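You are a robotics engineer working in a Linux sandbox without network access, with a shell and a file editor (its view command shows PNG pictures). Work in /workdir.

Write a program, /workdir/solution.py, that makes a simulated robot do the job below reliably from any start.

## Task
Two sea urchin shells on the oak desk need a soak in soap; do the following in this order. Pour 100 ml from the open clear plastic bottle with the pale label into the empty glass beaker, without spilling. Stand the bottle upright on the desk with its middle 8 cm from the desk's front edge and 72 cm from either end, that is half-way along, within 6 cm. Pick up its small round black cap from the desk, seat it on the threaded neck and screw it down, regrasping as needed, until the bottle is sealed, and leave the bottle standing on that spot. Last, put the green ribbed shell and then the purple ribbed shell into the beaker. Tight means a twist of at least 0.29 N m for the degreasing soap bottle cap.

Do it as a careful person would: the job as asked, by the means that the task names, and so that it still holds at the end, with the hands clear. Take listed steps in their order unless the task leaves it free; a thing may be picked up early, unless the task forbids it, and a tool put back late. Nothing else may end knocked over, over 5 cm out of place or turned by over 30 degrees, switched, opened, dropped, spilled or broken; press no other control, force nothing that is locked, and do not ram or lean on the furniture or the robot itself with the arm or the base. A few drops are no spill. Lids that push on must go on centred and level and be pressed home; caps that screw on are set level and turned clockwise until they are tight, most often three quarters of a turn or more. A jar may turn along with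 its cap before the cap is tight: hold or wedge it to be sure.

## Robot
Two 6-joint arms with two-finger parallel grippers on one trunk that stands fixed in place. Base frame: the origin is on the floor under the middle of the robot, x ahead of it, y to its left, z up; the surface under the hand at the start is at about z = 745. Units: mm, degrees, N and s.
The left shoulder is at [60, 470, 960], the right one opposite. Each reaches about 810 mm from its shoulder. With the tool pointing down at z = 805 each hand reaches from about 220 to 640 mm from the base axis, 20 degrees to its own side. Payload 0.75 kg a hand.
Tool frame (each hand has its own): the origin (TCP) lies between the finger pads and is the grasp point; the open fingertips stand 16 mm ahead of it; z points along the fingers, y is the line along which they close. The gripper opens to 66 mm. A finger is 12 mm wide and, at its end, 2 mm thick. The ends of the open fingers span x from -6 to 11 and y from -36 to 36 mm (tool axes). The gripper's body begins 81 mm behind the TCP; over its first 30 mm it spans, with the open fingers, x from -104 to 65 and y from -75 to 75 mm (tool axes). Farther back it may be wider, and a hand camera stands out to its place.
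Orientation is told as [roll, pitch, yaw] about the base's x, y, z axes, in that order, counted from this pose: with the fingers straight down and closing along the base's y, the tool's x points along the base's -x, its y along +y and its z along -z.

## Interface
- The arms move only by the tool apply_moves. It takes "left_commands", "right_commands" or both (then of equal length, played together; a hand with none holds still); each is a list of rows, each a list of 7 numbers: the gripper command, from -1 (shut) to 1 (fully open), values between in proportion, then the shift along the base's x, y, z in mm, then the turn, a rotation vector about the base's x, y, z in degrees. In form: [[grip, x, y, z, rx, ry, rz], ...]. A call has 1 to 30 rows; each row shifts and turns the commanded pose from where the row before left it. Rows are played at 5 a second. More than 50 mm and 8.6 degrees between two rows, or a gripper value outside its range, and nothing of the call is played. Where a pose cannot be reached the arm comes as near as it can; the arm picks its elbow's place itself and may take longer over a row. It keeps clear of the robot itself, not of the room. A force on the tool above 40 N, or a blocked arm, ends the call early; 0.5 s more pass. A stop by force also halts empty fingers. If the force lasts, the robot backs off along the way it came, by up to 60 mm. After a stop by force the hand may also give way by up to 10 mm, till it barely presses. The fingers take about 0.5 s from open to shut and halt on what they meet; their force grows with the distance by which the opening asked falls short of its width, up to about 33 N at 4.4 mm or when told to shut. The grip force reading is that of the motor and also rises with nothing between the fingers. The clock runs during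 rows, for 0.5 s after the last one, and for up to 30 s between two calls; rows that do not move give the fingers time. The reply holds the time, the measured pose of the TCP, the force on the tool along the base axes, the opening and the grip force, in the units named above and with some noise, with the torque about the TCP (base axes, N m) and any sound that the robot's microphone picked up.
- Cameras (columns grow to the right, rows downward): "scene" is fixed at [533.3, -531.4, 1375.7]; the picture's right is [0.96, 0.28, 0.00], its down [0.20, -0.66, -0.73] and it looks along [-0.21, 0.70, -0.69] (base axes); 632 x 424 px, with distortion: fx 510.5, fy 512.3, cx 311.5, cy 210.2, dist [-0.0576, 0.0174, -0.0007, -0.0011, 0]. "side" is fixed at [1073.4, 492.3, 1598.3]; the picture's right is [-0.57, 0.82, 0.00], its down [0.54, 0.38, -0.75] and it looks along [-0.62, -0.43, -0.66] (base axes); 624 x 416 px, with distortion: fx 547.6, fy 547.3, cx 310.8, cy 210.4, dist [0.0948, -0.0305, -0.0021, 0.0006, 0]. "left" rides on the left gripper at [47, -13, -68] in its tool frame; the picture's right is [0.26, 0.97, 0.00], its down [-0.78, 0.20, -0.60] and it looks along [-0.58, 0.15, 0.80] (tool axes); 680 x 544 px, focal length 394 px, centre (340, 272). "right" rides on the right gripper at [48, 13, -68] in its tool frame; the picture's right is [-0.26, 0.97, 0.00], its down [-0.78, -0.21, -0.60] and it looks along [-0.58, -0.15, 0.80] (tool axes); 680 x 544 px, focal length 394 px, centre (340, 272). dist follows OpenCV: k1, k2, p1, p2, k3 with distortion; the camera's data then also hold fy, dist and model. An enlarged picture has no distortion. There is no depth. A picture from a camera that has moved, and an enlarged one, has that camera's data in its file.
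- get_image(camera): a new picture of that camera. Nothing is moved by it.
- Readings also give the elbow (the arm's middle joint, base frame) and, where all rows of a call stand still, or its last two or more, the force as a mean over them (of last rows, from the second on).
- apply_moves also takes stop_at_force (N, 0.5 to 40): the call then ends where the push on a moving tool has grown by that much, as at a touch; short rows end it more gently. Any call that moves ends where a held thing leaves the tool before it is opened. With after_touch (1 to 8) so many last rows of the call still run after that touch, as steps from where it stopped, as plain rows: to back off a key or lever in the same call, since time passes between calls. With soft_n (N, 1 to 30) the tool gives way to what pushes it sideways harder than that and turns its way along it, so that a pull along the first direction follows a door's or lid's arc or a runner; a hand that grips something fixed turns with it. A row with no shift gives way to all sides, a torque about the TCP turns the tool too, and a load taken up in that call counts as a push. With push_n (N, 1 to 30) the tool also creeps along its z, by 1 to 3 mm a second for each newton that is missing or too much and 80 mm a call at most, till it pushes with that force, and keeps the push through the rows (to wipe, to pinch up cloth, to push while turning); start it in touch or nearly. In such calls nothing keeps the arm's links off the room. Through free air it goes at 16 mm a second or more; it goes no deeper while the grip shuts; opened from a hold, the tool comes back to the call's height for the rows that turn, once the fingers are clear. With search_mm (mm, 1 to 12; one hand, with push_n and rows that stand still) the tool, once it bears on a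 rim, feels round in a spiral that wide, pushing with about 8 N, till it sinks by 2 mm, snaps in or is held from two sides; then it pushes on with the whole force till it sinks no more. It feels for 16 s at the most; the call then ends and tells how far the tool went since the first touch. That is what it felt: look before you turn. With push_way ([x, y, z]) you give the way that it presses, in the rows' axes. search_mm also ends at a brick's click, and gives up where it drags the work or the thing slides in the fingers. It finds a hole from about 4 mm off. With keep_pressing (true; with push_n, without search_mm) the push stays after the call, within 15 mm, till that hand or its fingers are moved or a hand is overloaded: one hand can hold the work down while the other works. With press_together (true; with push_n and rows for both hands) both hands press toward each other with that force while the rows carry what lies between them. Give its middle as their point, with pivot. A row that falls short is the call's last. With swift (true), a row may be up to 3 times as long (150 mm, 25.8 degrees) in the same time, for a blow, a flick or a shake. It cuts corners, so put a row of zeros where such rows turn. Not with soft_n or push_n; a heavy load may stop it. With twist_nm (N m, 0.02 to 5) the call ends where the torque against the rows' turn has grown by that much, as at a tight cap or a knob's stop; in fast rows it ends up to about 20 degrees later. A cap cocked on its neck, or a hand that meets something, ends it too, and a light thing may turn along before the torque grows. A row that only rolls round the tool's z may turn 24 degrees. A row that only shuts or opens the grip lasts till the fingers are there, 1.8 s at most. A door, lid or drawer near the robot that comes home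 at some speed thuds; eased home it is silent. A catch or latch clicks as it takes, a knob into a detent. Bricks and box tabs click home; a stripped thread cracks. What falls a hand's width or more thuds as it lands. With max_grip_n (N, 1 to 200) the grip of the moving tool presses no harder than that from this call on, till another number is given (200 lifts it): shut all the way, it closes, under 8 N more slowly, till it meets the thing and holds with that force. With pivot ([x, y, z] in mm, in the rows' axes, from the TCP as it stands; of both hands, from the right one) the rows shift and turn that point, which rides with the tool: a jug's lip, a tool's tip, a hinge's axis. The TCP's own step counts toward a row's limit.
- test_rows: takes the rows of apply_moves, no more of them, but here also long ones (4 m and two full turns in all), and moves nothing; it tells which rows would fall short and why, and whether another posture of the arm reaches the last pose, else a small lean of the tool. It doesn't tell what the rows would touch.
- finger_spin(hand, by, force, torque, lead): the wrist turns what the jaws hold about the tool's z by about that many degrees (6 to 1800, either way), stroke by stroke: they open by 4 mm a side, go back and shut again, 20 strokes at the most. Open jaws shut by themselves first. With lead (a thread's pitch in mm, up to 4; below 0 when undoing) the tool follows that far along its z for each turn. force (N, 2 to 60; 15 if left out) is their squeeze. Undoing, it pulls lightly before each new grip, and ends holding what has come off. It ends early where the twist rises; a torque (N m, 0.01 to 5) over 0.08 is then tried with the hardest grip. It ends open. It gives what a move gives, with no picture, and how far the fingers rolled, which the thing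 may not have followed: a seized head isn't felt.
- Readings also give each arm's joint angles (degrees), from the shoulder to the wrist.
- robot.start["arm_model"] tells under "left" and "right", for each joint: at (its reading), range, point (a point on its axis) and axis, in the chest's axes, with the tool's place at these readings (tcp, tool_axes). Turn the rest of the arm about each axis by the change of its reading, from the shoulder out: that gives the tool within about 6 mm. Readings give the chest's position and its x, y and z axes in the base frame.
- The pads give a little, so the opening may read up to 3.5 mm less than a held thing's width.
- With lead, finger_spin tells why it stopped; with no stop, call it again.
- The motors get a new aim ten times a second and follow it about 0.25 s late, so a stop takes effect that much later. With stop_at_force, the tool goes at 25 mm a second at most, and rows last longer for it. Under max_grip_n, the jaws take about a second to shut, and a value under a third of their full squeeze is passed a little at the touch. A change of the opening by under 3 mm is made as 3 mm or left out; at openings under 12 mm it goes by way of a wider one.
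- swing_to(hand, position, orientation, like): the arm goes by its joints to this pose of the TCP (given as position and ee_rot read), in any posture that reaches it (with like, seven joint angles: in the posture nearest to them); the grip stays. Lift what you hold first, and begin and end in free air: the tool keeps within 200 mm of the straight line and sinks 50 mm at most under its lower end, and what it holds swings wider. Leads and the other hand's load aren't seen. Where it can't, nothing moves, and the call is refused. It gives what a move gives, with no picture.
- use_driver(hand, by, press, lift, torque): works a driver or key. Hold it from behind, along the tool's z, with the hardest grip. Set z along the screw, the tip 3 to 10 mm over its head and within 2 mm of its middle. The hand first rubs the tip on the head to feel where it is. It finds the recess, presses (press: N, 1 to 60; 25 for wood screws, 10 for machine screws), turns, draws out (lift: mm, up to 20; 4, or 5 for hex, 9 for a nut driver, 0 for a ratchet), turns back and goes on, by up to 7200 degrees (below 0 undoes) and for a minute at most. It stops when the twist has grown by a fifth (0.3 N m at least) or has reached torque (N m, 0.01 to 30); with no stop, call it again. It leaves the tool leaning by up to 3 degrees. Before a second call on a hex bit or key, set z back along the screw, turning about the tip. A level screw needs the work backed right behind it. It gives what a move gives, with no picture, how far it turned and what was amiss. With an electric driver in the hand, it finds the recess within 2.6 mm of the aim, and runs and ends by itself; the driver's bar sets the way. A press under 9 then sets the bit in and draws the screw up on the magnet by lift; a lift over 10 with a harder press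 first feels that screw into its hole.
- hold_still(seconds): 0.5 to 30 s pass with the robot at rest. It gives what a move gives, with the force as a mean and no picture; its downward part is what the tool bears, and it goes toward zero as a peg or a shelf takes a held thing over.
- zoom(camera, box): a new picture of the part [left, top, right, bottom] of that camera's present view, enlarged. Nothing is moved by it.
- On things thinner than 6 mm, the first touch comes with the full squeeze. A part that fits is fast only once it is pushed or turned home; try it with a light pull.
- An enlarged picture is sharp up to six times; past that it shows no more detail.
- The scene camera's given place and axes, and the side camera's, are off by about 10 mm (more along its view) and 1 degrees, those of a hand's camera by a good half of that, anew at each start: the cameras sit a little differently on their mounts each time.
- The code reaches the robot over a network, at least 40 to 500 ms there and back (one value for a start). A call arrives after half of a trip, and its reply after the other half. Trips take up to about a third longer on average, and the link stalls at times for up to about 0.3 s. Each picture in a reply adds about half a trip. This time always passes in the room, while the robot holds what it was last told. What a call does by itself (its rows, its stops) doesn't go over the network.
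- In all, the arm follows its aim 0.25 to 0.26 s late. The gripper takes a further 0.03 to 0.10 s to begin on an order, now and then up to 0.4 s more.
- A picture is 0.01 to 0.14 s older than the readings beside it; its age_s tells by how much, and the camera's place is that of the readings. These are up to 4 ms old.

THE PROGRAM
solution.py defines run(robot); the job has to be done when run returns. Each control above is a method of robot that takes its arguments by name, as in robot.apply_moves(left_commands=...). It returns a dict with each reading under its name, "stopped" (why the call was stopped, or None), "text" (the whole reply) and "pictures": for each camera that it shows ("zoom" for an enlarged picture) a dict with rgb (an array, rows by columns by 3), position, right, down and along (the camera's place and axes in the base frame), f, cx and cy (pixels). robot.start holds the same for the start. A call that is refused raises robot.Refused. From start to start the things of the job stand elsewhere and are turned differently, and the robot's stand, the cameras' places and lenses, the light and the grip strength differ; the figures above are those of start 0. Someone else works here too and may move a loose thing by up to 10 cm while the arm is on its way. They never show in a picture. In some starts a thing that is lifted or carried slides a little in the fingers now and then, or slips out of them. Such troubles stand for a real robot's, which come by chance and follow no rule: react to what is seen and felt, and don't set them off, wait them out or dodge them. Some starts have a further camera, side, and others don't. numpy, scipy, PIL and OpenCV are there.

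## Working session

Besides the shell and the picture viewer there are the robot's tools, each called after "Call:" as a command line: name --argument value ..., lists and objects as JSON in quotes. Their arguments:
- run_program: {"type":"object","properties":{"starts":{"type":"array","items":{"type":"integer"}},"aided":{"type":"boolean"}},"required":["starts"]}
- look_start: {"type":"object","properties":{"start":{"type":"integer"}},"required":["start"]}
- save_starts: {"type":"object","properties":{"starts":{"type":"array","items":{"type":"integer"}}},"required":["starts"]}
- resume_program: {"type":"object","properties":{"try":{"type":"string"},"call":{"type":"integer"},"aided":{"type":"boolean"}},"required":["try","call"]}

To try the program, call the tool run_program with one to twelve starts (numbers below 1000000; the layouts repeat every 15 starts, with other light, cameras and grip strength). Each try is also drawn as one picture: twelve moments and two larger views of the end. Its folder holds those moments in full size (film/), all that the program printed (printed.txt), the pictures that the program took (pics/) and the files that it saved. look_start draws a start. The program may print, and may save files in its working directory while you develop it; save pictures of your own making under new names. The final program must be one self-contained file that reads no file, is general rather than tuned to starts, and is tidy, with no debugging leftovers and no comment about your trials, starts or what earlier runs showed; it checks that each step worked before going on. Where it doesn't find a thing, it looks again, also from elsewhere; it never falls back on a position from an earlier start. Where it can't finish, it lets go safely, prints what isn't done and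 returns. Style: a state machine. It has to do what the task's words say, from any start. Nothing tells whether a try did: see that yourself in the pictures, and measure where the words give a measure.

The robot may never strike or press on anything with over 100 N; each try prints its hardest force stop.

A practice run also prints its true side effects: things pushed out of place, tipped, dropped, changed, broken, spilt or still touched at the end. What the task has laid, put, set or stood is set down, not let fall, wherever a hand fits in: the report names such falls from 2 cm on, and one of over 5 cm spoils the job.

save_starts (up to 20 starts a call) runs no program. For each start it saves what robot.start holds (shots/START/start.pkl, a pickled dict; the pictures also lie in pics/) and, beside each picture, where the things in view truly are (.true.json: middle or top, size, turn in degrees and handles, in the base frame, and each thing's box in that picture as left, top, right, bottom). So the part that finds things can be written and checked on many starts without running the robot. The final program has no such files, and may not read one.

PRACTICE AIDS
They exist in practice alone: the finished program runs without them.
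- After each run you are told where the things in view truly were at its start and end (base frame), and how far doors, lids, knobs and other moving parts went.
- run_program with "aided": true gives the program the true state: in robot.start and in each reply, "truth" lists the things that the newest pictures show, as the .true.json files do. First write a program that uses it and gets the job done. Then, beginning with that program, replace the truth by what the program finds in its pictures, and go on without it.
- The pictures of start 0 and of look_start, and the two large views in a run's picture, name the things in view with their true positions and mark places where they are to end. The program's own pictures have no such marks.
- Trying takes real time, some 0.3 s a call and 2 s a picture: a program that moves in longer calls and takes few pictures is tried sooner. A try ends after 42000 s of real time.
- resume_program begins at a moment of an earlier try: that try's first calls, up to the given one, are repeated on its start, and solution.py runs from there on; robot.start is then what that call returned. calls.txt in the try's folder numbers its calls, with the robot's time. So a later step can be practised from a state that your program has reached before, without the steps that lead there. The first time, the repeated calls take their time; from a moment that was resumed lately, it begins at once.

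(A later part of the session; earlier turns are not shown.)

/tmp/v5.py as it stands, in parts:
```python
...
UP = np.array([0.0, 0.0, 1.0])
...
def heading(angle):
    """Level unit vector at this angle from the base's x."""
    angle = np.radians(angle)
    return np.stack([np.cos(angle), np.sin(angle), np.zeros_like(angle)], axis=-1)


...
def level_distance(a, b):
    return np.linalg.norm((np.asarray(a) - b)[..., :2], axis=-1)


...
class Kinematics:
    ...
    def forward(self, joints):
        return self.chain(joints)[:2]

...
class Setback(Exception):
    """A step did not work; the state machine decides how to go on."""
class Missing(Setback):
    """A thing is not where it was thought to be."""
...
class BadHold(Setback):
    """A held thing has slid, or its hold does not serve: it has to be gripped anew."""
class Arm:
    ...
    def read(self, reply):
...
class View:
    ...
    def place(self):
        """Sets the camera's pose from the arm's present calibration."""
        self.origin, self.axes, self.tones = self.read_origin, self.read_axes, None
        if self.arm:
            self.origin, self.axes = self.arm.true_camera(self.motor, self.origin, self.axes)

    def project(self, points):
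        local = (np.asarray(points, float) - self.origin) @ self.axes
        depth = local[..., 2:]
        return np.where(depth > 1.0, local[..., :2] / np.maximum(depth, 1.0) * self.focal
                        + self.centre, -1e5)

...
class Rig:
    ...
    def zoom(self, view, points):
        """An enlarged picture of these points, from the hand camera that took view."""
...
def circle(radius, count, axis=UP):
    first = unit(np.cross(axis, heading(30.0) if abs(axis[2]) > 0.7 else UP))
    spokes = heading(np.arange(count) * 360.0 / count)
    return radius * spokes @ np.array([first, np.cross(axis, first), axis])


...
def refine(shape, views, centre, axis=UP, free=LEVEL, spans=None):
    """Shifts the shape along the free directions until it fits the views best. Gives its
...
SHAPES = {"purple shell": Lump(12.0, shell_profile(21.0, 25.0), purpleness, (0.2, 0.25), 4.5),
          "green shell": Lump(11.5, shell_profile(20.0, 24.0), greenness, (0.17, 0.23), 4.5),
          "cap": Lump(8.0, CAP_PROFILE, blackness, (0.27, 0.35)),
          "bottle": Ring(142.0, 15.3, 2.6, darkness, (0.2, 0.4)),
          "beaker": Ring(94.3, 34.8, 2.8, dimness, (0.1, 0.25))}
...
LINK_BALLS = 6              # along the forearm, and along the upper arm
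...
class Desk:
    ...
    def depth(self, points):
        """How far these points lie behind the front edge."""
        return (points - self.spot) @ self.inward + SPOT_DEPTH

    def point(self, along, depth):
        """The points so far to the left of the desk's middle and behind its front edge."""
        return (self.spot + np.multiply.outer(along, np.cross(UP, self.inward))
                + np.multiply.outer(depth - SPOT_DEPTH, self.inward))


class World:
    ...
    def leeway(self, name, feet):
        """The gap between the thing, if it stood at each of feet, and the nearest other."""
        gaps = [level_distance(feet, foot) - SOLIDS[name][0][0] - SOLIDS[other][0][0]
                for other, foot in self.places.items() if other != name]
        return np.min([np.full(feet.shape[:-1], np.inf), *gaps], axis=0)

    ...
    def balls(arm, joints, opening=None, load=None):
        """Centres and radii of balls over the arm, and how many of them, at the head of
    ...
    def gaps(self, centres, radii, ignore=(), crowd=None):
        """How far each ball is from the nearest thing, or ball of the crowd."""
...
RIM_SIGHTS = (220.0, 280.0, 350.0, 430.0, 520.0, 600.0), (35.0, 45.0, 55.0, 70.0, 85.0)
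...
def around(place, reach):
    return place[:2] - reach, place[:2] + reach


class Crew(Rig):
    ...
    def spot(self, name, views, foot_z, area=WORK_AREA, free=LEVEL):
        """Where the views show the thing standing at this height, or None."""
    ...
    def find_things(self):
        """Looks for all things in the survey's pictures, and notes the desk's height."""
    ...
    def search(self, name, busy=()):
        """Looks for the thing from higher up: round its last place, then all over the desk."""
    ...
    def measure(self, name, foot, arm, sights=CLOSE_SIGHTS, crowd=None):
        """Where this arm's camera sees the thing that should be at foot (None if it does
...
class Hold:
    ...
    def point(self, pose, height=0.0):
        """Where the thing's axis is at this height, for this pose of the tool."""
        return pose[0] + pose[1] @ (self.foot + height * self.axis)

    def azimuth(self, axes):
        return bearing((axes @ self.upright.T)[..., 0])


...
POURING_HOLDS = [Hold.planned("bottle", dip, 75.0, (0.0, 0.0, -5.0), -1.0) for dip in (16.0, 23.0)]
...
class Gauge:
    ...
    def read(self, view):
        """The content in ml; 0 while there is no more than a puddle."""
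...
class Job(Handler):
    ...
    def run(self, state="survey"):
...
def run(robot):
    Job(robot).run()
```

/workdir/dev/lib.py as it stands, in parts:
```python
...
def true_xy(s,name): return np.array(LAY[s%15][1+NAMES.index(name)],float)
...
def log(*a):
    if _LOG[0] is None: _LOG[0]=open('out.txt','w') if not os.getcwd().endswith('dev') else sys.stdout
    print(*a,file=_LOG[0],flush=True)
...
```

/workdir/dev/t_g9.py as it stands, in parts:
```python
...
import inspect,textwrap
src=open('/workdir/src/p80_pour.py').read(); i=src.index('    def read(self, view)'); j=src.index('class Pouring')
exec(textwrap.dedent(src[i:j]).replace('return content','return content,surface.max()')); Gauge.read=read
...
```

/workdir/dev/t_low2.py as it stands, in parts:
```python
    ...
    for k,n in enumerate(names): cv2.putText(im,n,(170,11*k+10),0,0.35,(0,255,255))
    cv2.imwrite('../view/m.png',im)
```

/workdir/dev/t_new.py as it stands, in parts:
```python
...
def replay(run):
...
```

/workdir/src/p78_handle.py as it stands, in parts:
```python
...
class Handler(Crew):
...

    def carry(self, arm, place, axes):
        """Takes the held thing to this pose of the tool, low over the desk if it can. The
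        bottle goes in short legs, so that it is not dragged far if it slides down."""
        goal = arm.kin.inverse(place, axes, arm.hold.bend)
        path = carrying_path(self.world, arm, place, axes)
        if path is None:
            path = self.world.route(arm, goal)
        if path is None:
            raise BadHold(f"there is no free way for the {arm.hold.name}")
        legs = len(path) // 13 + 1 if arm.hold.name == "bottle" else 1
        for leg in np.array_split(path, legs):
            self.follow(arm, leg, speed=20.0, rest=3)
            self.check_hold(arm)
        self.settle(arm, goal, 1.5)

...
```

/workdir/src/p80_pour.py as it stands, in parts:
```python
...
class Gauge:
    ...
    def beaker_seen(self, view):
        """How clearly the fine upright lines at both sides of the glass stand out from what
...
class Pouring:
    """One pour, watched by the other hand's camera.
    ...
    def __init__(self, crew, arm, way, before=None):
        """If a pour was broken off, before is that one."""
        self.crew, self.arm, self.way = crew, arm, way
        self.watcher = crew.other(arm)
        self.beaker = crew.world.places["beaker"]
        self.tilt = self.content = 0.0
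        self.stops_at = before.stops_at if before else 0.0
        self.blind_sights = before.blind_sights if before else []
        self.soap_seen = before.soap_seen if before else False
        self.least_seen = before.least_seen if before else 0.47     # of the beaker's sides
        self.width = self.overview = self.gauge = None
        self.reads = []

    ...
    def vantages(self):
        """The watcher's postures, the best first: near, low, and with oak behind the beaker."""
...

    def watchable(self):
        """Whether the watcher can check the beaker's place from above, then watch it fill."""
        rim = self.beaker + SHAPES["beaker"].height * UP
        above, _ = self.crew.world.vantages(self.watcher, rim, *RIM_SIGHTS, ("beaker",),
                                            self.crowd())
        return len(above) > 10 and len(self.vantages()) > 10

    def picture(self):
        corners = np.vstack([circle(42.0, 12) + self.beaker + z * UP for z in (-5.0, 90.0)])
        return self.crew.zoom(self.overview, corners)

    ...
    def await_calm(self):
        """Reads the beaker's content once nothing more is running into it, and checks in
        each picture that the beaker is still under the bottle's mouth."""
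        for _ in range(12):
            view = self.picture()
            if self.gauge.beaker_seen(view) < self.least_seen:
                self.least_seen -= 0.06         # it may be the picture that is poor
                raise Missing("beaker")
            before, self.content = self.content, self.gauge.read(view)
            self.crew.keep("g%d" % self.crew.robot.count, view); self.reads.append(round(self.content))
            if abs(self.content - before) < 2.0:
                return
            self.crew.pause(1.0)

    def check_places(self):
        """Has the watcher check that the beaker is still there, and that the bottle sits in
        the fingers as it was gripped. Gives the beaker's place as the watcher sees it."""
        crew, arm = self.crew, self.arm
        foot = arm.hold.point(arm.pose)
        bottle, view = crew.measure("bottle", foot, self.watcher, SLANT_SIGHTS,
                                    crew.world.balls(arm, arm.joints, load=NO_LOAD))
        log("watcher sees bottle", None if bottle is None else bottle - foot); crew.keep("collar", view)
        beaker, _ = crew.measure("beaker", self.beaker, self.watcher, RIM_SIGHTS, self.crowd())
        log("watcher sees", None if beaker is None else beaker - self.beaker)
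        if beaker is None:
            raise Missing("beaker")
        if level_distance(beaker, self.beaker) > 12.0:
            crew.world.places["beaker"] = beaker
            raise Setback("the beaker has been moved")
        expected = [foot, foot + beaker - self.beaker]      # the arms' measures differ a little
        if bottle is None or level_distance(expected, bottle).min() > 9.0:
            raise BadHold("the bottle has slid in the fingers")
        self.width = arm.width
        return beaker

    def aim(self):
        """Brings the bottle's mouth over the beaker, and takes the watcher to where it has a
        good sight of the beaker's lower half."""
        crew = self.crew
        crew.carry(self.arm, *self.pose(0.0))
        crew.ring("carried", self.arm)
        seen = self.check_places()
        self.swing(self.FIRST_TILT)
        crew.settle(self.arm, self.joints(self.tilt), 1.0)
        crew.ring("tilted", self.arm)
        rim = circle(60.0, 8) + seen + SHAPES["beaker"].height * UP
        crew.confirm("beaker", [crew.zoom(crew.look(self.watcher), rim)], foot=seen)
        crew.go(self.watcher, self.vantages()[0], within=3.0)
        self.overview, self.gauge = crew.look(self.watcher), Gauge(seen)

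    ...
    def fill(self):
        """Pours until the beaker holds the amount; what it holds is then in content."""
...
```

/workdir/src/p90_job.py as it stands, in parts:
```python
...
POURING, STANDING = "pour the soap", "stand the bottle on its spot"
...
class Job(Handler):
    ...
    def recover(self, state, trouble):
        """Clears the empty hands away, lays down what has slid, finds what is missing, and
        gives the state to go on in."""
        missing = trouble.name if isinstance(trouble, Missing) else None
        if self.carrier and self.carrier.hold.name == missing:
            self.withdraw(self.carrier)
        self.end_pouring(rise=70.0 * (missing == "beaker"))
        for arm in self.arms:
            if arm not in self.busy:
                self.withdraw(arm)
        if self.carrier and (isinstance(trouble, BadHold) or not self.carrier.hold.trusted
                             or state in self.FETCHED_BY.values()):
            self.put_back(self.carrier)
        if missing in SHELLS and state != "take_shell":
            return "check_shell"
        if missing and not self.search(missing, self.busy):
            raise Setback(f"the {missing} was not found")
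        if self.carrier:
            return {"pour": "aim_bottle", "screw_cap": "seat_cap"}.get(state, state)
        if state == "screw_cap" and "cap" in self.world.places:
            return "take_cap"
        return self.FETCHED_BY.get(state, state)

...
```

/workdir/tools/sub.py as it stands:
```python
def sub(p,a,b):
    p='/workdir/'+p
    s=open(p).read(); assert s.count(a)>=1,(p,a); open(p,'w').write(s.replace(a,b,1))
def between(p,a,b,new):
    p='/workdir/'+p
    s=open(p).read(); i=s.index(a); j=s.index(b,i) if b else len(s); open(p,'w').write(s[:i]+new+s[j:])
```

View /workdir/view/m.png

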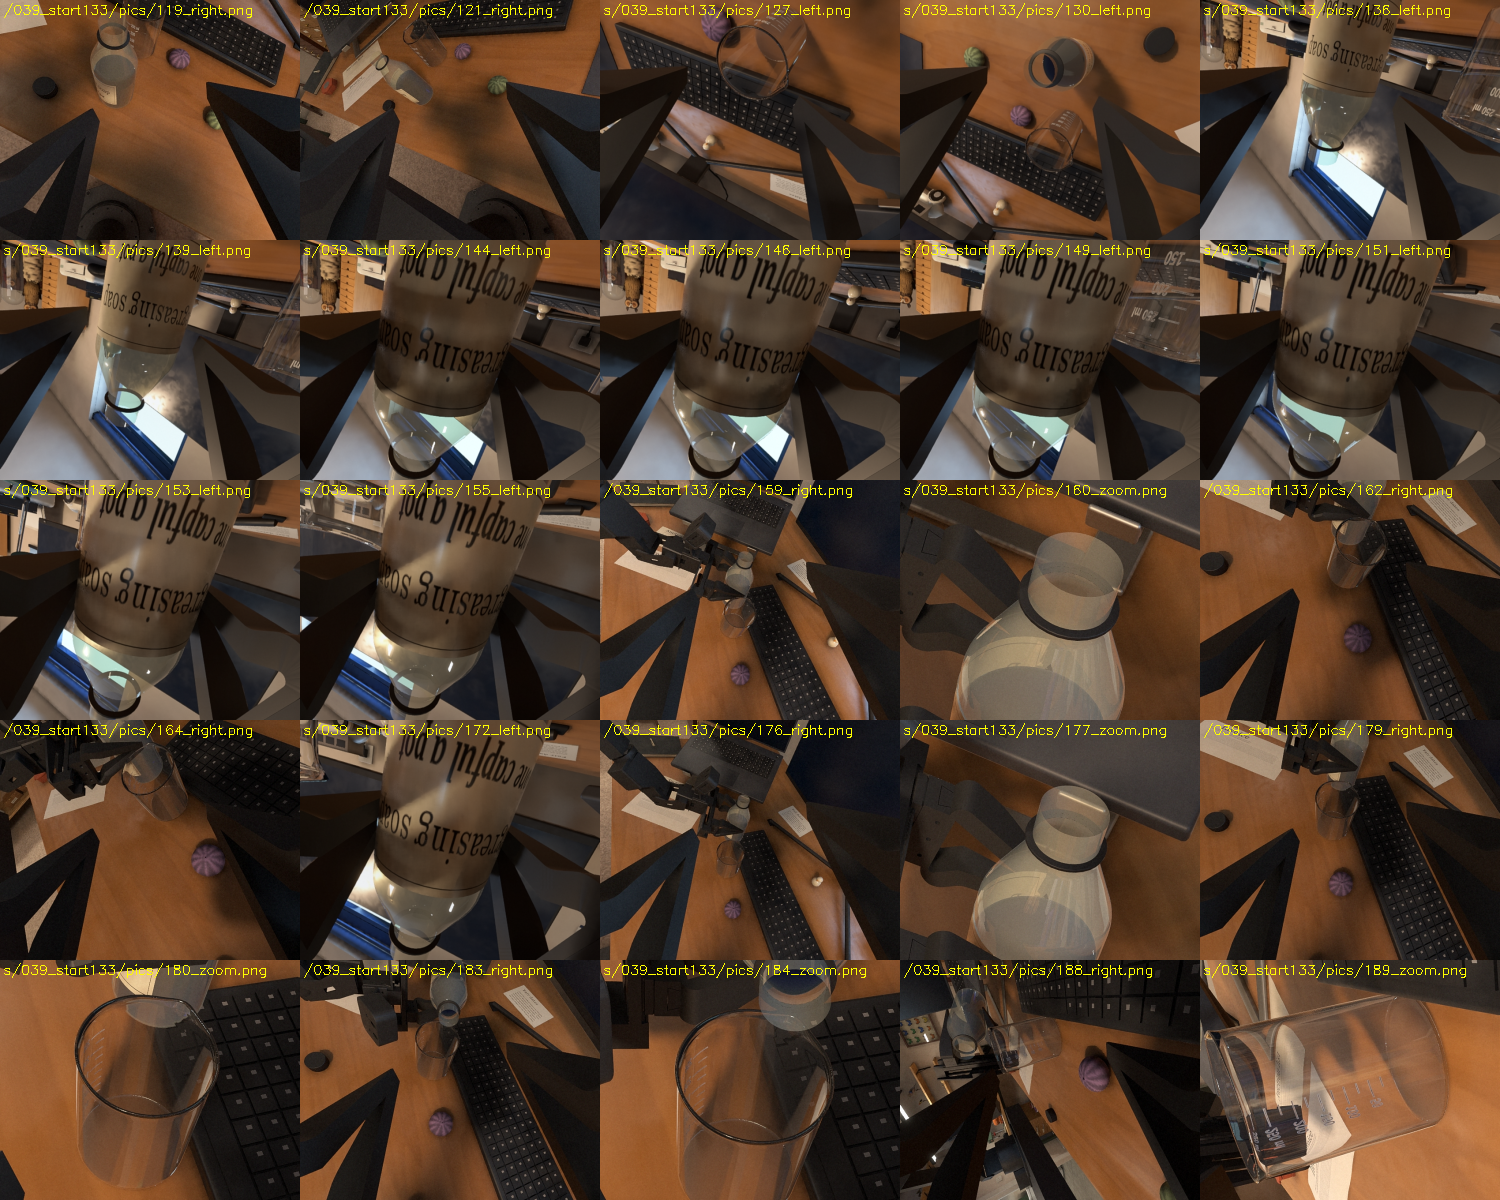

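View /workdir/runs/039_start133/film.png

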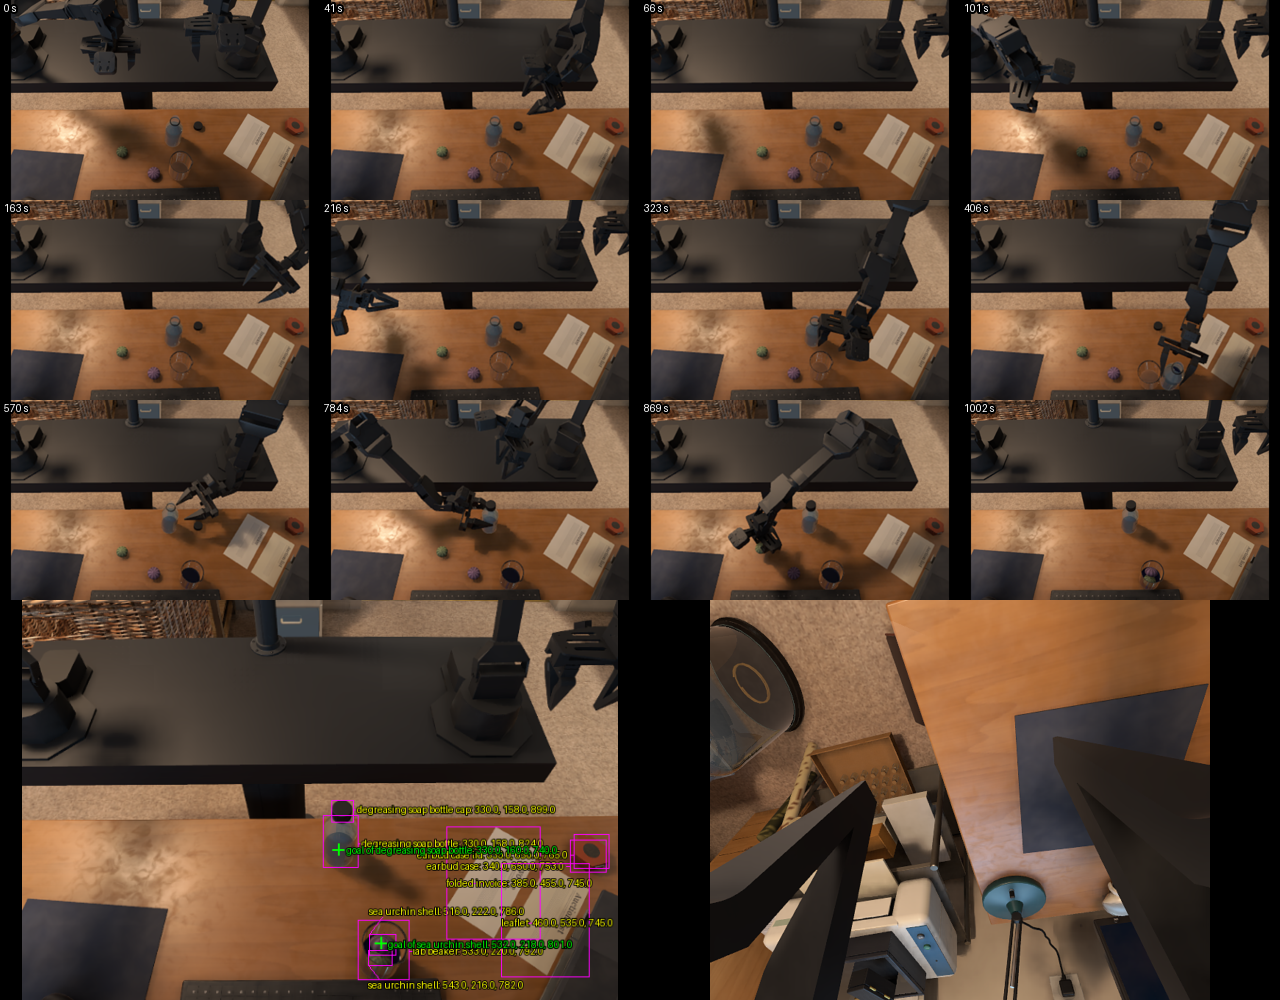

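```bash
cd /workdir/dev; cat > t_133.py <<'EOF'
from t_new import *
lib.log=lambda *a:None
c,V=replay('039_start133'); c.find_things(); w=c.world; print(w.places); a=c.arms[0]
T=[]
for n in (130,136,139,146,149,151,153,155):
    v=V[n]; im=np.clip(v.rgb[...,::-1]*1.6,0,255).astype(np.uint8)
    pose=a.kin.forward(v.motor+a.zero); h=POURING_HOLDS[0]; print(n,h.point(pose).round(),'az %.0f'%h.azimuth(pose[1]))
    for f,col in((w.places['beaker'],(0,255,0)),(w.places['beaker']+[32,33,0],(0,0,255))):
        for z in(0,94):
            for p in v.project(f+z*UP+circle(34.8,40)): cv2.circle(im,tuple(p.round().astype(int)),2,col,-1)
    cv2.putText(im,str(n),(5,30),0,1,(0,255,255),2); T.append(cv2.resize(im,(400,320),interpolation=cv2.INTER_AREA))
cv2.imwrite('../view/m.png',np.vstack([np.hstack(T[:4]),np.hstack(T[4:])]))
EOF
python t_133.py
```

```text
{'purple shell': array([514.9 ,  93.58, 741.9 ]), 'green shell': array([434.25, -20.4 , 742.18]), 'cap': array([336.35, 268.75, 742.91]), 'bottle': array([389.6 , 166.35, 742.88]), 'beaker': array([507.3 , 180.2 , 741.93])}
130 [323. 193. 954.] az -73
136 [348. 212. 761.] az -47
139 [360. 198. 755.] az -48
146 [388. 163. 776.] az -48
149 [403. 231. 777.] az -43
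151 [422. 301. 772.] az -37
153 [490. 285. 773.] az -33
155 [555. 272. 772.] az -28
```

View /workdir/view/m.png

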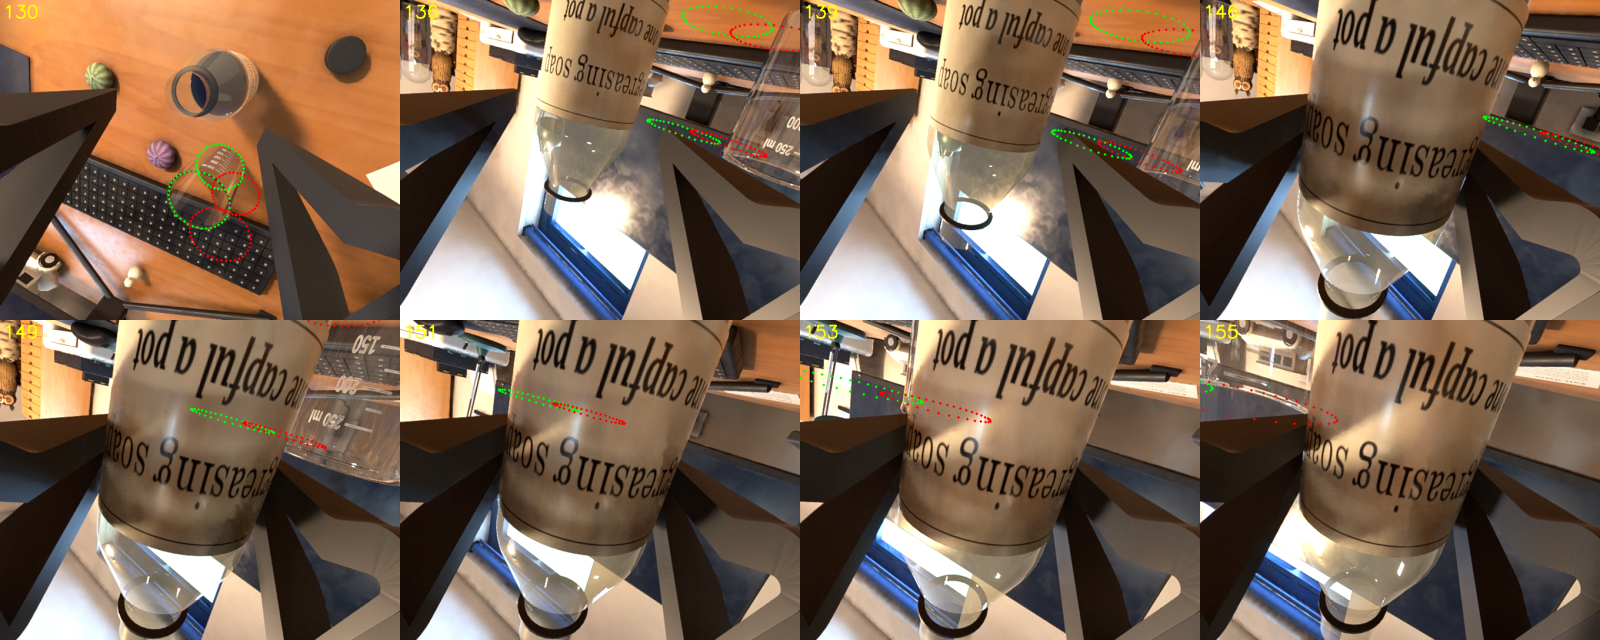

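```bash
cd /workdir/dev; cat > t_when.py <<'EOF'
from t_new import *
import re
lib.log=lambda *a:None
def one(run):
    s=int(run.split('start')[1]); txt=open(f'/workdir/runs/{run}/printed.txt').read()
    names=set(re.findall(r'the (green shell|purple shell|cap) (?:has been moved|is no longer)',txt))
    if not names or not glob.glob(f'/workdir/runs/{run}/pics/*zoom.png'): return ''
    c,V=replay(run); c.find_things(); out=''; P=dict(c.world.places); c.world.places={}
    z=[n for n in V if os.path.exists(f'/workdir/runs/{run}/pics/{n:03d}_zoom.png')]; pour=z[len(z)//2]
    for name in names:
        if name not in P: continue
        sh=SHAPES[name]; last=0; new=None
        for n,v in V.items():
            if n<110 or n in z: continue
            ctr,fit,seen=refine(sh,[v],P[name]+sh.height*UP)
            if fit>0.33 and seen>0.6: last=n; new=None
            elif new is None and v.origin[2]>880:
                f=c.spot(name,[v],c.world.top,around(P[name],120))
                if f is not None and level_distance(f,P[name])>18: new=n,f
            v.tones=None
        out+=f'{run} {name} pour {pour} last old {last} '+('new %d moved %.0f, from goal %.0f -> %.0f'%(new[0],level_distance(new[1],P[name]),np.linalg.norm(P[name][:2]-true_xy(s,"goal")),np.linalg.norm(new[1][:2]-true_xy(s,"goal"))) if new else '')+'\n'
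    return out
from multiprocessing import Pool
with Pool(2) as p: print(''.join(p.map(one,[os.path.basename(r) for r in sorted(glob.glob('/workdir/runs/03[2-9]*'))],1)))
EOF
time OMP_NUM_THREADS=1 timeout 560 python t_when.py; sed -n '/^class World/,/def route/p' ../src/p60_world.py
```

```text
032_start78 green shell pour 136 last old 358 new 360 moved 91, from goal 219 -> 309
032_start82 purple shell pour 136 last old 336 new 346 moved 67, from goal 240 -> 181
032_start83 green shell pour 149 last old 332 new 348 moved 60, from goal 255 -> 219
036_start102 purple shell pour 206 last old 414 new 417 moved 116, from goal 198 -> 152
036_start97 purple shell pour 205 last old 446 new 488 moved 55, from goal 242 -> 239
036_start98 green shell pour 200 last old 380 new 393 moved 72, from goal 255 -> 231
038_start114 green shell pour 197 last old 365 new 368 moved 52, from goal 172 -> 155
038_start121 green shell pour 204 last old 390 new 402 moved 58, from goal 287 -> 324
038_start126 green shell pour 216 last old 142 new 421 moved 98, from goal 310 -> 250
039_start127 green shell pour 200 last old 367 new 369 moved 100, from goal 211 -> 167
039_start128 green shell pour 185 last old 350 new 367 moved 92, from goal 255 -> 202
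039_start131 purple shell pour 198 last old 389 new 439 moved 86, from goal 212 -> 178
039_start135 purple shell pour 211 last old 447 new 449 moved 68, from goal 177 -> 213

class World:
    """Where things stand, and which poses and paths keep clear of them."""

    def __init__(self, arms):
        self.arms = arms
        self.top = DESK_HEIGHT
        self.desk = None
        self.places = {}    # the middle of the foot of each thing that stands on the desk
        self.random = np.random.default_rng(0)

    def leeway(self, name, feet):
        """The gap between the thing, if it stood at each of feet, and the nearest other."""
        gaps = [level_distance(feet, foot) - SOLIDS[name][0][0] - SOLIDS[other][0][0]
                for other, foot in self.places.items() if other != name]
        return np.min([np.full(feet.shape[:-1], np.inf), *gaps], axis=0)

    def plausible(self, name, place):
        """Whether the thing can be there: on the desk, and not inside another thing."""
        return ((self.desk is None or 0.0 < self.desk.depth(place) < WORK_DEPTH - 100.0)
                and self.leeway(name, place) > -15.0)

    def fits(self, name, foot):
        """Whether the thing stands at foot already, or has room to be stood there."""
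        return np.array_equal(self.places.get(name), foot) or self.leeway(name, foot) > 12.0

    def free_spots(self, name):
        """Bare places near the desk's front for a thing; those nearest to both arms first."""
        feet = self.desk.point(*grid(np.arange(-340.0, 121.0, 30.0), np.arange(70.0, 201.0, 30.0)))
        feet[:, 2] = self.top
        leeway = self.leeway(name, feet)
        reach = np.max([level_distance(feet, arm.kin.shoulder) for arm in self.arms], axis=0)
        order = np.argsort(reach + 2.0 * (80.0 - leeway).clip(0.0))
        return feet[order[leeway[order] > 30.0]]

    def imagined(self, name, foot):
        """The world as it would be with the thing standing at foot."""
        world = copy.copy(self)
        world.places = {**self.places, name: foot}
        return world

    @staticmethod
    def balls(arm, joints, opening=None, load=None):
        """Centres and radii of balls over the arm, and how many of them, at the head of
        the list, belong to its fingers and their load."""
        finger = FINGER_BALLS + [0, (arm.width if opening is None else opening) / 2 - 33, 0, 0]
        load = arm.load if load is None else load
        camera = np.r_[arm.camera + [4.0, 0.0, -9.0], 18.0]
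        local = np.vstack([finger, finger * [1, -1, 1, 1], load, HAND_BALLS, camera])
        place, axes, elbow, wrist = (part[..., None, :] for part in arm.kin.chain(joints))
        share = np.linspace(0.0, 0.85, LINK_BALLS)[:, None]
        centres = np.concatenate([place + local[:, :3] @ flipped(axes[..., 0, :]),
                                  elbow + share * (wrist - elbow),
                                  elbow + 0.6 * share * (arm.kin.shoulder - elbow)], axis=-2)
        radii = np.r_[local[:, 3], np.repeat([38.0, 45.0], LINK_BALLS)]
        return centres, radii, 2 * len(finger) + len(load)

    def gaps(self, centres, radii, ignore=(), crowd=None):
        """How far each ball is from the nearest thing, or ball of the crowd."""
        gap = np.linalg.norm(centres - centres.clip(*PLATE), axis=-1)
        for name, foot in self.places.items():
            if name not in ignore:
                apart = level_distance(centres, foot)
                for radius, height in SOLIDS[name]:
                    out, up = apart - radius, centres[..., 2] - foot[2] - height
                    gap = np.minimum(gap, np.hypot(out.clip(0), up.clip(0)))
        if crowd is not None:
            points = np.nan_to_num(centres).reshape(-1, 3)
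            sizes = np.broadcast_to(crowd[1], crowd[0].shape[:-1]).ravel()
            apart = [(cdist(batch, crowd[0].reshape(-1, 3)) - sizes).min(axis=1)
                     for batch in np.array_split(points, len(points) // 2000 + 1)]
            gap = np.minimum(gap, np.concatenate(apart).reshape(gap.shape))
        return gap - radii

    def crowd(self, arm):
        """The balls of the other arm as it stands."""
        other = self.arms[1 - self.arms.index(arm)]
        return self.balls(other, other.joints)

    def room(self, arm, joints, opening=None, load=None, ignore=(), low=False, crowd=None):
        """The least clearance of the arm in each of these postures. With low, the fingers
        and their load may come down to the desk."""
        lowest, highest = arm.kin.limits.T + arm.zero
        fits = np.all((joints > lowest + 3.0) & (joints < highest - 3.0), axis=-1)
        fits &= (joints[..., 2] > LEAST_ELBOW) & (np.abs(joints[..., 0]) < 110.0)
        if load is None and arm.hold and arm.hold.name == "bottle":
            fits &= (arm.kin.forward(joints)[1] @ arm.hold.axis)[..., 2] > 0.8     # upright enough
        centres, radii, tips = self.balls(arm, joints[fits], opening, load)
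        depth = self.desk.depth(centres) + radii if self.desk else CLUTTER[0][1]
        floor = centres[..., 2] - radii - self.top - np.interp(depth, *CLUTTER)
        if low:
            floor[..., :tips] = np.inf
        gap = np.minimum(self.gaps(centres, radii, ignore, crowd),
                         np.minimum(2.0 * floor, WORK_DEPTH - depth))   # heights are known best
        hand_out = (level_distance(centres, arm.kin.shoulder) - radii)[..., :-2 * LINK_BALLS]
        room = np.full(fits.shape, UNREACHABLE)
        room[fits] = np.minimum(gap.min(axis=-1), hand_out.min(axis=-1) - COLUMN)
        return room

    def route(self, arm, goal):
real	1m46.999s
user	3m18.168s
sys	0m2.405s
```

```bash
cd /workdir; grep -h "Setback" runs/0[23]*/printed.txt | sed 's/green\|purple//; s/left\|right//' | cut -c1-100 | sort | uniq -c | sort -rn | head -40; grep -l "beaker" runs/0[23]*/printed.txt | tr '\n' ' '; cat dev/mc.py
```

```text
     29 Setback in steady_bottle: the  arm did not follow its orders
     23 Setback in aim_bottle: the  arm did not follow its orders
     19 Setback in take_shell: the  shell is no longer where it was
     14 Setback in take_shell: the  arm did not follow its orders
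     12 Setback in steady_bottle: the bottle is no longer where it was
     10 Setback in aim_bottle: the bottle has slid in the fingers
      7 Setback in take_shell: the  shell has been moved
      7 Setback in seat_cap: there is no free way for the cap
      6 Setback in stand_bottle: the bottle has slid in the fingers
      4 Setback in take_bottle: the bottle is no longer where it was
      4 Setback in pour: the  arm did not follow its orders
      4 Setback in aim_bottle: the beaker is no longer where it was
      3 Setback in take_bottle: the bottle was not found
      3 Setback in seat_cap: the cap has slid in the fingers
      3 Setback in screw_cap: the  arm was stopped: it did not follow its orders
      2 Setback in take_shell: the  shell is not between the fingers
      2 Setback in take_bottle: there is no way to take the bottle
      2 Setback in take_bottle: the  arm was stopped: it did not follow its orders
      2 Setback in pour: the beaker no longer shows what was in it
      2 Setback in pour: no soap is seen in the beaker
      2 Setback in drop_shell: the  shell has slipped out of the fingers
      2 Setback in aim_bottle: there is no way to pour
      2 Setback in aim_bottle: the beaker has been moved
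      1 Setback in take_shell: the  shell has slipped out of the fingers
      1 Setback in take_bottle: the beaker has been moved
      1 Setback in survey: the  arm was stopped: stopped in row 3 (right hand): the force on the tool passed
      1 Setback in seat_cap: the cap does not slide over the neck
      1 Setback in seat_cap: the  arm did not follow its orders
      1 Setback in screw_cap: the cap is not between the fingers
      1 Setback in screw_cap: the  arm did not follow its orders
      1 Setback in aim_bottle: the bottle was not found
      1 Setback in aim_bottle: the bottle has slipped out of the fingers
      1 Setback in aim_bottle: the beaker was not found
      1 Setback in aim_bottle: the  arm was stopped: stopped in row 4 (right hand): the force on the tool pa
runs/021_start33/printed.txt runs/021_start36/printed.txt runs/021_start38/printed.txt runs/021_start39/printed.txt runs/021_start42/printed.txt runs/021_start44/printed.txt runs/023_start48/printed.txt runs/023_start49/printed.txt runs/024_start57/printed.txt runs/024_start63/printed.txt runs/024_start68/printed.txt runs/030_start63/printed.txt runs/032_start73/printed.txt runs/032_start74/printed.txt runs/036_start111/printed.txt runs/038_start116/printed.txt runs/039_start133/printed.txt """planner Monte Carlo with a kinematic fake robot"""
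from lib import *
import lib,time,traceback,io
FAULT=float(os.environ.get('FAULT',0))
class FakeRobot:
    class Refused(Exception): pass
    def __init__(s,start): s.start=start; s.count=0
class V:
    def __init__(s,arm):
        p,a=arm.pose; s.origin=p+a@arm.camera; s.axes=a; s.arm=arm; s.rgb=None
class Fake(Job):
    def __init__(s,seed,move=0.5,quiet=True):
        s.lay=seed%15; r=s.rng=np.random.default_rng(seed)
        super().__init__(FakeRobot(pickle.load(open(f'/workdir/shots/{s.lay}/start.pkl','rb'))))
        for a in s.arms:
            a.zero=r.normal(0,1,6)*ERROR_SPREAD[:6]*.9; a.mount=r.normal(0,1,6)*ERROR_SPREAD[6:]*.8
            a.motor=a.home-a.zero; a.order=a.motor.copy()
        sh=np.r_[r.normal(0,5,2),0.]; w=s.world; w.top=745+r.normal(0,2)
        s.true={n:np.r_[true_xy(s.lay,n),w.top]+sh for n in NAMES[1:]}
        w.places={n:p.copy() for n,p in s.true.items()}
        w.desk=Desk(np.r_[true_xy(s.lay,'goal'),w.top]+sh+np.r_[r.normal(0,4,2),0],heading(LAY[s.lay][0]+90.))
        s.mover=r.choice(NAMES[1:]) if r.random()<move else None; s.moved=None
        s.slide=r.choice(['bottle','cap']) if r.random()<.3*move else None
        s.reply={'t':0,'stopped':None,'left_gripper_force':0,'right_gripper_force':0}; s.events=[]; s.state=None; s.worst=(99,None); s.twist=0; s.swings=0; s.faults=0
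    def checkpoint(s,state): s.state=state; s.events.append(state)
    def keep(s,*a): pass
    def ring(s,*a): pass
    def tr(s,*a): return ''
    def pause(s,t): pass
    def call(s,*a,**k): pass
    def look(s,arm): return V(arm)
    def zoom(s,v,p): return v
    def send(s,arm,orders,rest=0,**o):
        orders=arm.playable(orders)
        if np.isnan(orders).any(): raise RuntimeError('nan order')
        if np.abs(np.r_[arm.order[4],orders[:,4]]).min()<5 and len(orders)>1 and np.ptp(orders,axis=0).max()>3: s.events.append('LIMP')
        lo,hi=arm.kin.limits.T
        if (orders<lo-1).any() or (orders>hi+1).any(): s.events.append('LIMIT%s'%np.flatnonzero(((orders<lo-1)|(orders>hi+1)).any(0)))
        if s.rng.random()<FAULT and s.faults<3:
            s.faults+=1; s.move(arm,orders[:s.rng.integers(1,len(orders)+1)]); s.events.append('F:'+s.state)
            if arm.hold and s.rng.random()<.4 and not (s.pouring and s.pouring.tilt):
                s.events.append('F:slip'); raise Missing(arm.hold.name,'has slipped out of the fingers')
            raise Setback('injected')
        s.move(arm,orders)
    def move(s,arm,orders):
        q=orders+arm.zero; w=s.world
        ign=[n for n in w.places if n=='bottle' and (s.holder is not None or 'bottle' in s.state) or n in s.state.replace('shell','green shell purple shell') or n=='beaker' and s.state in('drop_shell','check_shell')]
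        c,r,tips=w.balls(arm,q); g=w.gaps(c,r,ign,w.crowd(arm) if s.state not in('seat_cap','screw_cap','free_bottle') or not arm.hold else None).min()
        if g<s.worst[0]: s.worst=(round(float(g),1),s.state)
        arm.order=orders[-1]; arm.motor=orders[-1].copy(); s.reply['t']+=.2*len(orders)+.6
        if s.state=='screw_cap' and arm.width<40: s.twist+=len(orders); a=arm.pose[1][:,2]; arm.moment=a*a[2]*(.6 if s.twist>56 else 0)
        if arm.hold and s.state in("take_bottle","take_cap","take_shell","drop_shell","stand_bottle","pass_shell",'aim_bottle','seat_cap','pour'):
            under=w.top-(arm.hold.point(arm.pose)[2])
            if under>0: arm.motor=arm.solve(arm.pose[0]+under*UP,arm.pose[1])-arm.zero
    def feel_down(s,arm): pass
    def anchor(s,arm): pass
    def swing(s,arm,order): s.swings+=1; s.move(arm,np.linspace(arm.order,order,5))
    def set_grip(s,arm,opening,force=0): arm.width=opening
    def squeeze(s,arm,name,force=None): arm.width={'bottle':54,'cap':32.5}.get(name,40.)
    def let_go(s,arm):
        if arm.hold: s.true[arm.hold.name]=np.r_[arm.hold.point(arm.pose)[:2],s.world.top]
        super().let_go(arm)
    def spot(s,name,views,z,area=None,free=None):
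        if name not in s.world.places:
            if s.slide=='bottle': s.slide=None; s.events.append('slide'); return None if len(views)>9 else s.carrier.hold.point(s.carrier.pose)+[15,0,0]
            return s.carrier.hold.point(s.carrier.pose)
        return s.true[name].copy()
    def confirm(s,name,views,free=None,foot=None):
        if name==s.mover:
            s.mover=None; w=s.world
            for _ in range(100):
                p=s.true[name]+heading(s.rng.uniform(0,360))*s.rng.uniform(30,100)
                if 45<w.desk.depth(p)<270 and p[0]>260 and all(level_distance(p,f)>SOLIDS[n][0][0]+SOLIDS[name][0][0]+25 for n,f in w.places.items() if n!=name):
                    s.moved=(name,(p-s.true[name]).round()[:2].tolist()); s.true[name]=p; raise Missing(name)
        return s.true[name].copy()
    def shift_in_hand(s,arm,view):
        if s.slide==arm.hold.name and s.rng.random()<.6: s.slide=None; s.events.append('slide'); return np.array([6.,0,0])
        return np.zeros(3)
class G:
    backdrop=100
    def __init__(s,*a): pass
    def read(s,v): return 100.
    RADIUS=32.85
def fill(s): s.swing(98.); s.content=100
lib.Gauge=G; Pouring.fill=fill; Pouring.picture=lambda s:None; lib.log=lambda *a:None
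lib.refine=lambda sh,v,c,*a,**k:(c,1.,1.); lib.shows_afloat=lambda *a:True
Arm.lead=lambda s,m,w:np.zeros(6); Fake.kept={'gend':None}
def _cih(view,pose,hold): return hold.point(pose,8.)+pose[1]@CUR[0].shift_in_hand(CUR[0].carrier,view)*1.5,0
lib.cap_in_hand=_cih; Outline.hide=lambda *a:None; Outline.fit=lambda s,v,c,a,r:(c,.8); CUR=[None]
Capping.wall_brightness=lambda s,v: 1.0*(s.height<0 and s.crew.rng.random()<float(os.environ.get('MISS',0)))
lib.wall_stripes=lambda *a:1; lib.have_shifted=lambda a,b: CUR[0].rng.random()<float(os.environ.get("SLID",0))
def one(seed,move):
    f=CUR[0]=Fake(seed,move); t=time.time(); out=io.StringIO()
    try:
        with contextlib.redirect_stdout(out): f.run('take_bottle')
    except Exception: out.write(traceback.format_exc()[-700:])
    lines=[l for l in out.getvalue().splitlines() if not l.startswith('Poured') and 'no longer' not in l and 'has slid' not in l and 'is done' not in l and 'Not done' not in l and 'been moved' not in l and 'injected' not in l and 'slipped' not in l]
    lines=[f'{n}x {l}' for l,n in collections.Counter(lines).items()]
    odd=[e for e in set(f.events) if e[0] in 'LF' or e in('slide','pass_shell')]
    return f,'%d L%d %s t%.0f cpu%.0f sw%d worst %s %s %s %s'%(seed,seed%15,'ok' if not f.to_do else 'FAIL',f.reply['t'],time.time()-t,f.swings,f.worst,f.moved or '',odd or '',' | '.join(lines))
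if __name__=='__main__':
    from multiprocessing import Pool
    a,b,move=int(sys.argv[1]),int(sys.argv[2]),float(sys.argv[3]); every=len(sys.argv)>4
    def job(s): return one(s,move)[1]
    with Pool(2) as p:
        res=p.map(job,range(a,b),1)
    for r in res:
        if every or 'FAIL' in r or 'x ' in r or "'L" in r or 'worst (-' in r: print(r[:420])
    print(sum('FAIL' in r for r in res),'fail of',len(res))
```

```bash
cd /workdir; cat > /tmp/e4.py <<'EOF'
from sub import sub, between
f='src/p78_handle.py'
sub(f,'''    def carry(self, arm, place, axes):
        """Takes the held thing to this pose of the tool, low over the desk if it can. The
        bottle goes in short legs, so that it is not dragged far if it slides down."""
''','''    def carry(self, arm, place, axes, lookout=None):
        """Takes the held thing to this pose of the tool, low over the desk if it can. The
        bottle goes in short legs, so that it is not dragged far if it slides down. Before
        each leg, lookout is called with the rest of the way."""
''')
sub(f,'''        legs = len(path) // 13 + 1 if arm.hold.name == "bottle" else 1
        for leg in np.array_split(path, legs):
''','''        legs = np.array_split(path, len(path) // 13 + 1 if arm.hold.name == "bottle" else 1)
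        for k, leg in enumerate(legs):
            if lookout:
                lookout(np.vstack([arm.joints, *legs[k:]]))
''')
f='src/p80_pour.py'
sub(f,'''        self.least_seen = before.least_seen if before else 0.47     # of the beaker's sides
''','''        self.alarms = before.alarms if before else 0    # each makes the checks more lenient
''')
sub(f,'''            if self.gauge.beaker_seen(view) < self.least_seen:
                self.least_seen -= 0.06         # it may be the picture that is poor
''','''            if self.gauge.beaker_seen(view) < 0.47 - 0.05 * self.alarms:
                self.alarms += 1
''')
between(f,'    def watchable(self):','    def picture(self):','''    def rim_in_sight(self, crowd):
        rim = self.beaker + SHAPES["beaker"].height * UP
        above, _ = self.crew.world.vantages(self.watcher, rim, *RIM_SIGHTS, ("beaker",), crowd)
        return len(above) > 10

    def watchable(self):
        """Whether the watcher can check the beaker's place from above, then watch it fill."""
        return self.rim_in_sight(self.crowd()) and len(self.vantages()) > 10

''')
sub(f,'''    def check_places(self):
''','''    def check_beaker(self, crowd, within):
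        """Has the watcher, clear of crowd, check that the beaker is within so many mm of its
        place. Gives that place as the watcher sees it."""
        beaker, _ = self.crew.measure("beaker", self.beaker, self.watcher, RIM_SIGHTS, crowd)
        log("watcher sees", None if beaker is None else beaker - self.beaker)
        if beaker is None:
            self.alarms += 1
            raise Missing("beaker")
        if level_distance(beaker, self.beaker) > within:
            self.crew.world.places["beaker"] = beaker
            raise Setback("the beaker has been moved")
        return beaker

    def look_ahead(self, path):
        """Checks, if the watcher can, that the beaker has not been put into the bottle's way."""
        crowd = self.crew.world.balls(self.arm, np.vstack([path[::4], path[-1]]))
        if self.alarms < 2 and self.rim_in_sight(crowd):
            self.check_beaker(crowd, 18.0)

    def check_places(self):
''')
sub(f,'''        beaker, _ = crew.measure("beaker", self.beaker, self.watcher, RIM_SIGHTS, self.crowd())
        log("watcher sees", None if beaker is None else beaker - self.beaker)
        if beaker is None:
            raise Missing("beaker")
        if level_distance(beaker, self.beaker) > 12.0:
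            crew.world.places["beaker"] = beaker
            raise Setback("the beaker has been moved")
''','''        beaker = self.check_beaker(self.crowd(), 12.0)
''')
sub(f,'crew.carry(self.arm, *self.pose(0.0))','crew.carry(self.arm, *self.pose(0.0), self.look_ahead)')
sub('src/p90_job.py','''        if missing and not self.search(missing, self.busy):
            raise Setback(f"the {missing} was not found")
        if self.carrier:''','''        if missing and not self.search(missing, self.busy):
            raise BadHold(f"the {missing} was not found")       # the laden hand may hide it
        if self.carrier:''')
# test harness: a beaker that is moved at any time before the pour, with its true place as an obstacle
f='dev/mc.py'
sub(f,'''        q=orders+arm.zero; w=s.world
''','''        q=orders+arm.zero; w=s.world
        if os.environ.get('BK') and POURING in s.to_do:
            if s.moved and s.moved[0]=='beaker':
                t=copy.copy(w); t.places={'beaker':s.true['beaker']}; c,r,_=w.balls(arm,q); d=level_distance(c,s.true['beaker'])-36; u=c[...,2]-w.top-95
                g=(np.hypot(d.clip(0),u.clip(0))-r).min()
                if g<s.worst[0]: s.worst=(round(float(g),1),'TRUE '+s.state+(' laden' if arm.hold else ''))
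            s.due=getattr(s,'due',False) or (arm.hold is not None and s.rng.random()<.4)
''')
sub(f,'''        if s.state=='screw_cap' and arm''','''        if getattr(s,'due',0) and not s.moved and POURING in s.to_do and not (s.pouring and s.pouring.width):
            for _ in range(100):
                p=s.true['beaker']+heading(s.rng.uniform(0,360))*s.rng.uniform(30,100); t=copy.copy(w); t.places={'beaker':p}
                if 45<w.desk.depth(p)<285 and p[0]>260 and w.leeway('beaker',p)>15 and min(t.gaps(*w.balls(a,a.joints)[:2])[:-2*LINK_BALLS].min() for a in s.arms)>15:
                    s.moved=('beaker',(p-s.true['beaker']).round()[:2].tolist()); s.true['beaker']=p; break
        if s.state=='screw_cap' and arm''')
sub(f,'''def one(seed,move):''','''_ris=Pouring.rim_in_sight
def ris(s,crowd):
    r=_ris(s,crowd); s.crew.sights=getattr(s.crew,'sights','')+'01'[r]; return r
Pouring.rim_in_sight=ris
def one(seed,move):''')
sub(f,"odd or '',","(odd or '',getattr(f,'sights','')),")
EOF
PYTHONPATH=tools python /tmp/e4.py; cd dev; time OMP_NUM_THREADS=1 python mc.py 0 15 0 all; BK=1 OMP_NUM_THREADS=1 python mc.py 15 45 0
```

```text
0 L0 ok t351 cpu15 sw5 worst (10.5, 'pour')  (['pass_shell'], '11111111') 
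1 L1 ok t265 cpu11 sw14 worst (10.5, 'pour')  ('', '1000000111') 
2 L2 ok t252 cpu10 sw6 worst (9.1, 'free_bottle')  ('', '111111') 
3 L3 ok t246 cpu10 sw11 worst (10.5, 'pour')  ('', '11111') 
4 L4 ok t234 cpu15 sw7 worst (10.5, 'pour')  ('', '111') 
5 L5 ok t263 cpu14 sw12 worst (10.5, 'pour')  ('', '111111111') 
6 L6 ok t266 cpu10 sw5 worst (10.5, 'pour')  ('', '11111') 
7 L7 ok t246 cpu8 sw7 worst (10.5, 'pour')  ('', '111111') 
8 L8 ok t252 cpu14 sw6 worst (10.5, 'pour')  ('', '11111111') 
9 L9 ok t259 cpu12 sw7 worst (10.5, 'pour')  ('', '11111111') 
10 L10 ok t252 cpu11 sw6 worst (10.5, 'pour')  ('', '10001111') 
11 L11 ok t246 cpu16 sw5 worst (7.7, 'aim_bottle')  ('', '1111') 
12 L12 ok t264 cpu11 sw6 worst (10.5, 'pour')  ('', '1111111') 
13 L13 ok t245 cpu16 sw5 worst (10.5, 'pour')  ('', '11111') 
14 L14 ok t251 cpu12 sw7 worst (10.5, 'pour')  ('', '111111111') 
0 fail of 15
30 L0 FAIL t54 cpu74 sw3 worst (22.5, 'aim_bottle') ('beaker', [43.0, -83.0]) ('', '11') 1x Setback in aim_bottle: there is no way to pour | 12x Setback in take_bottle: there is no way to take the bottle
43 L13 FAIL t240 cpu16 sw12 worst (10.5, 'pour') ('beaker', [-31.0, -17.0]) ('', '1111111') 11x Setback in take_shell: there is no way to take the purple shell
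2 fail of 30
real	1m33.179s
user	3m1.036s
sys	0m1.391s
```

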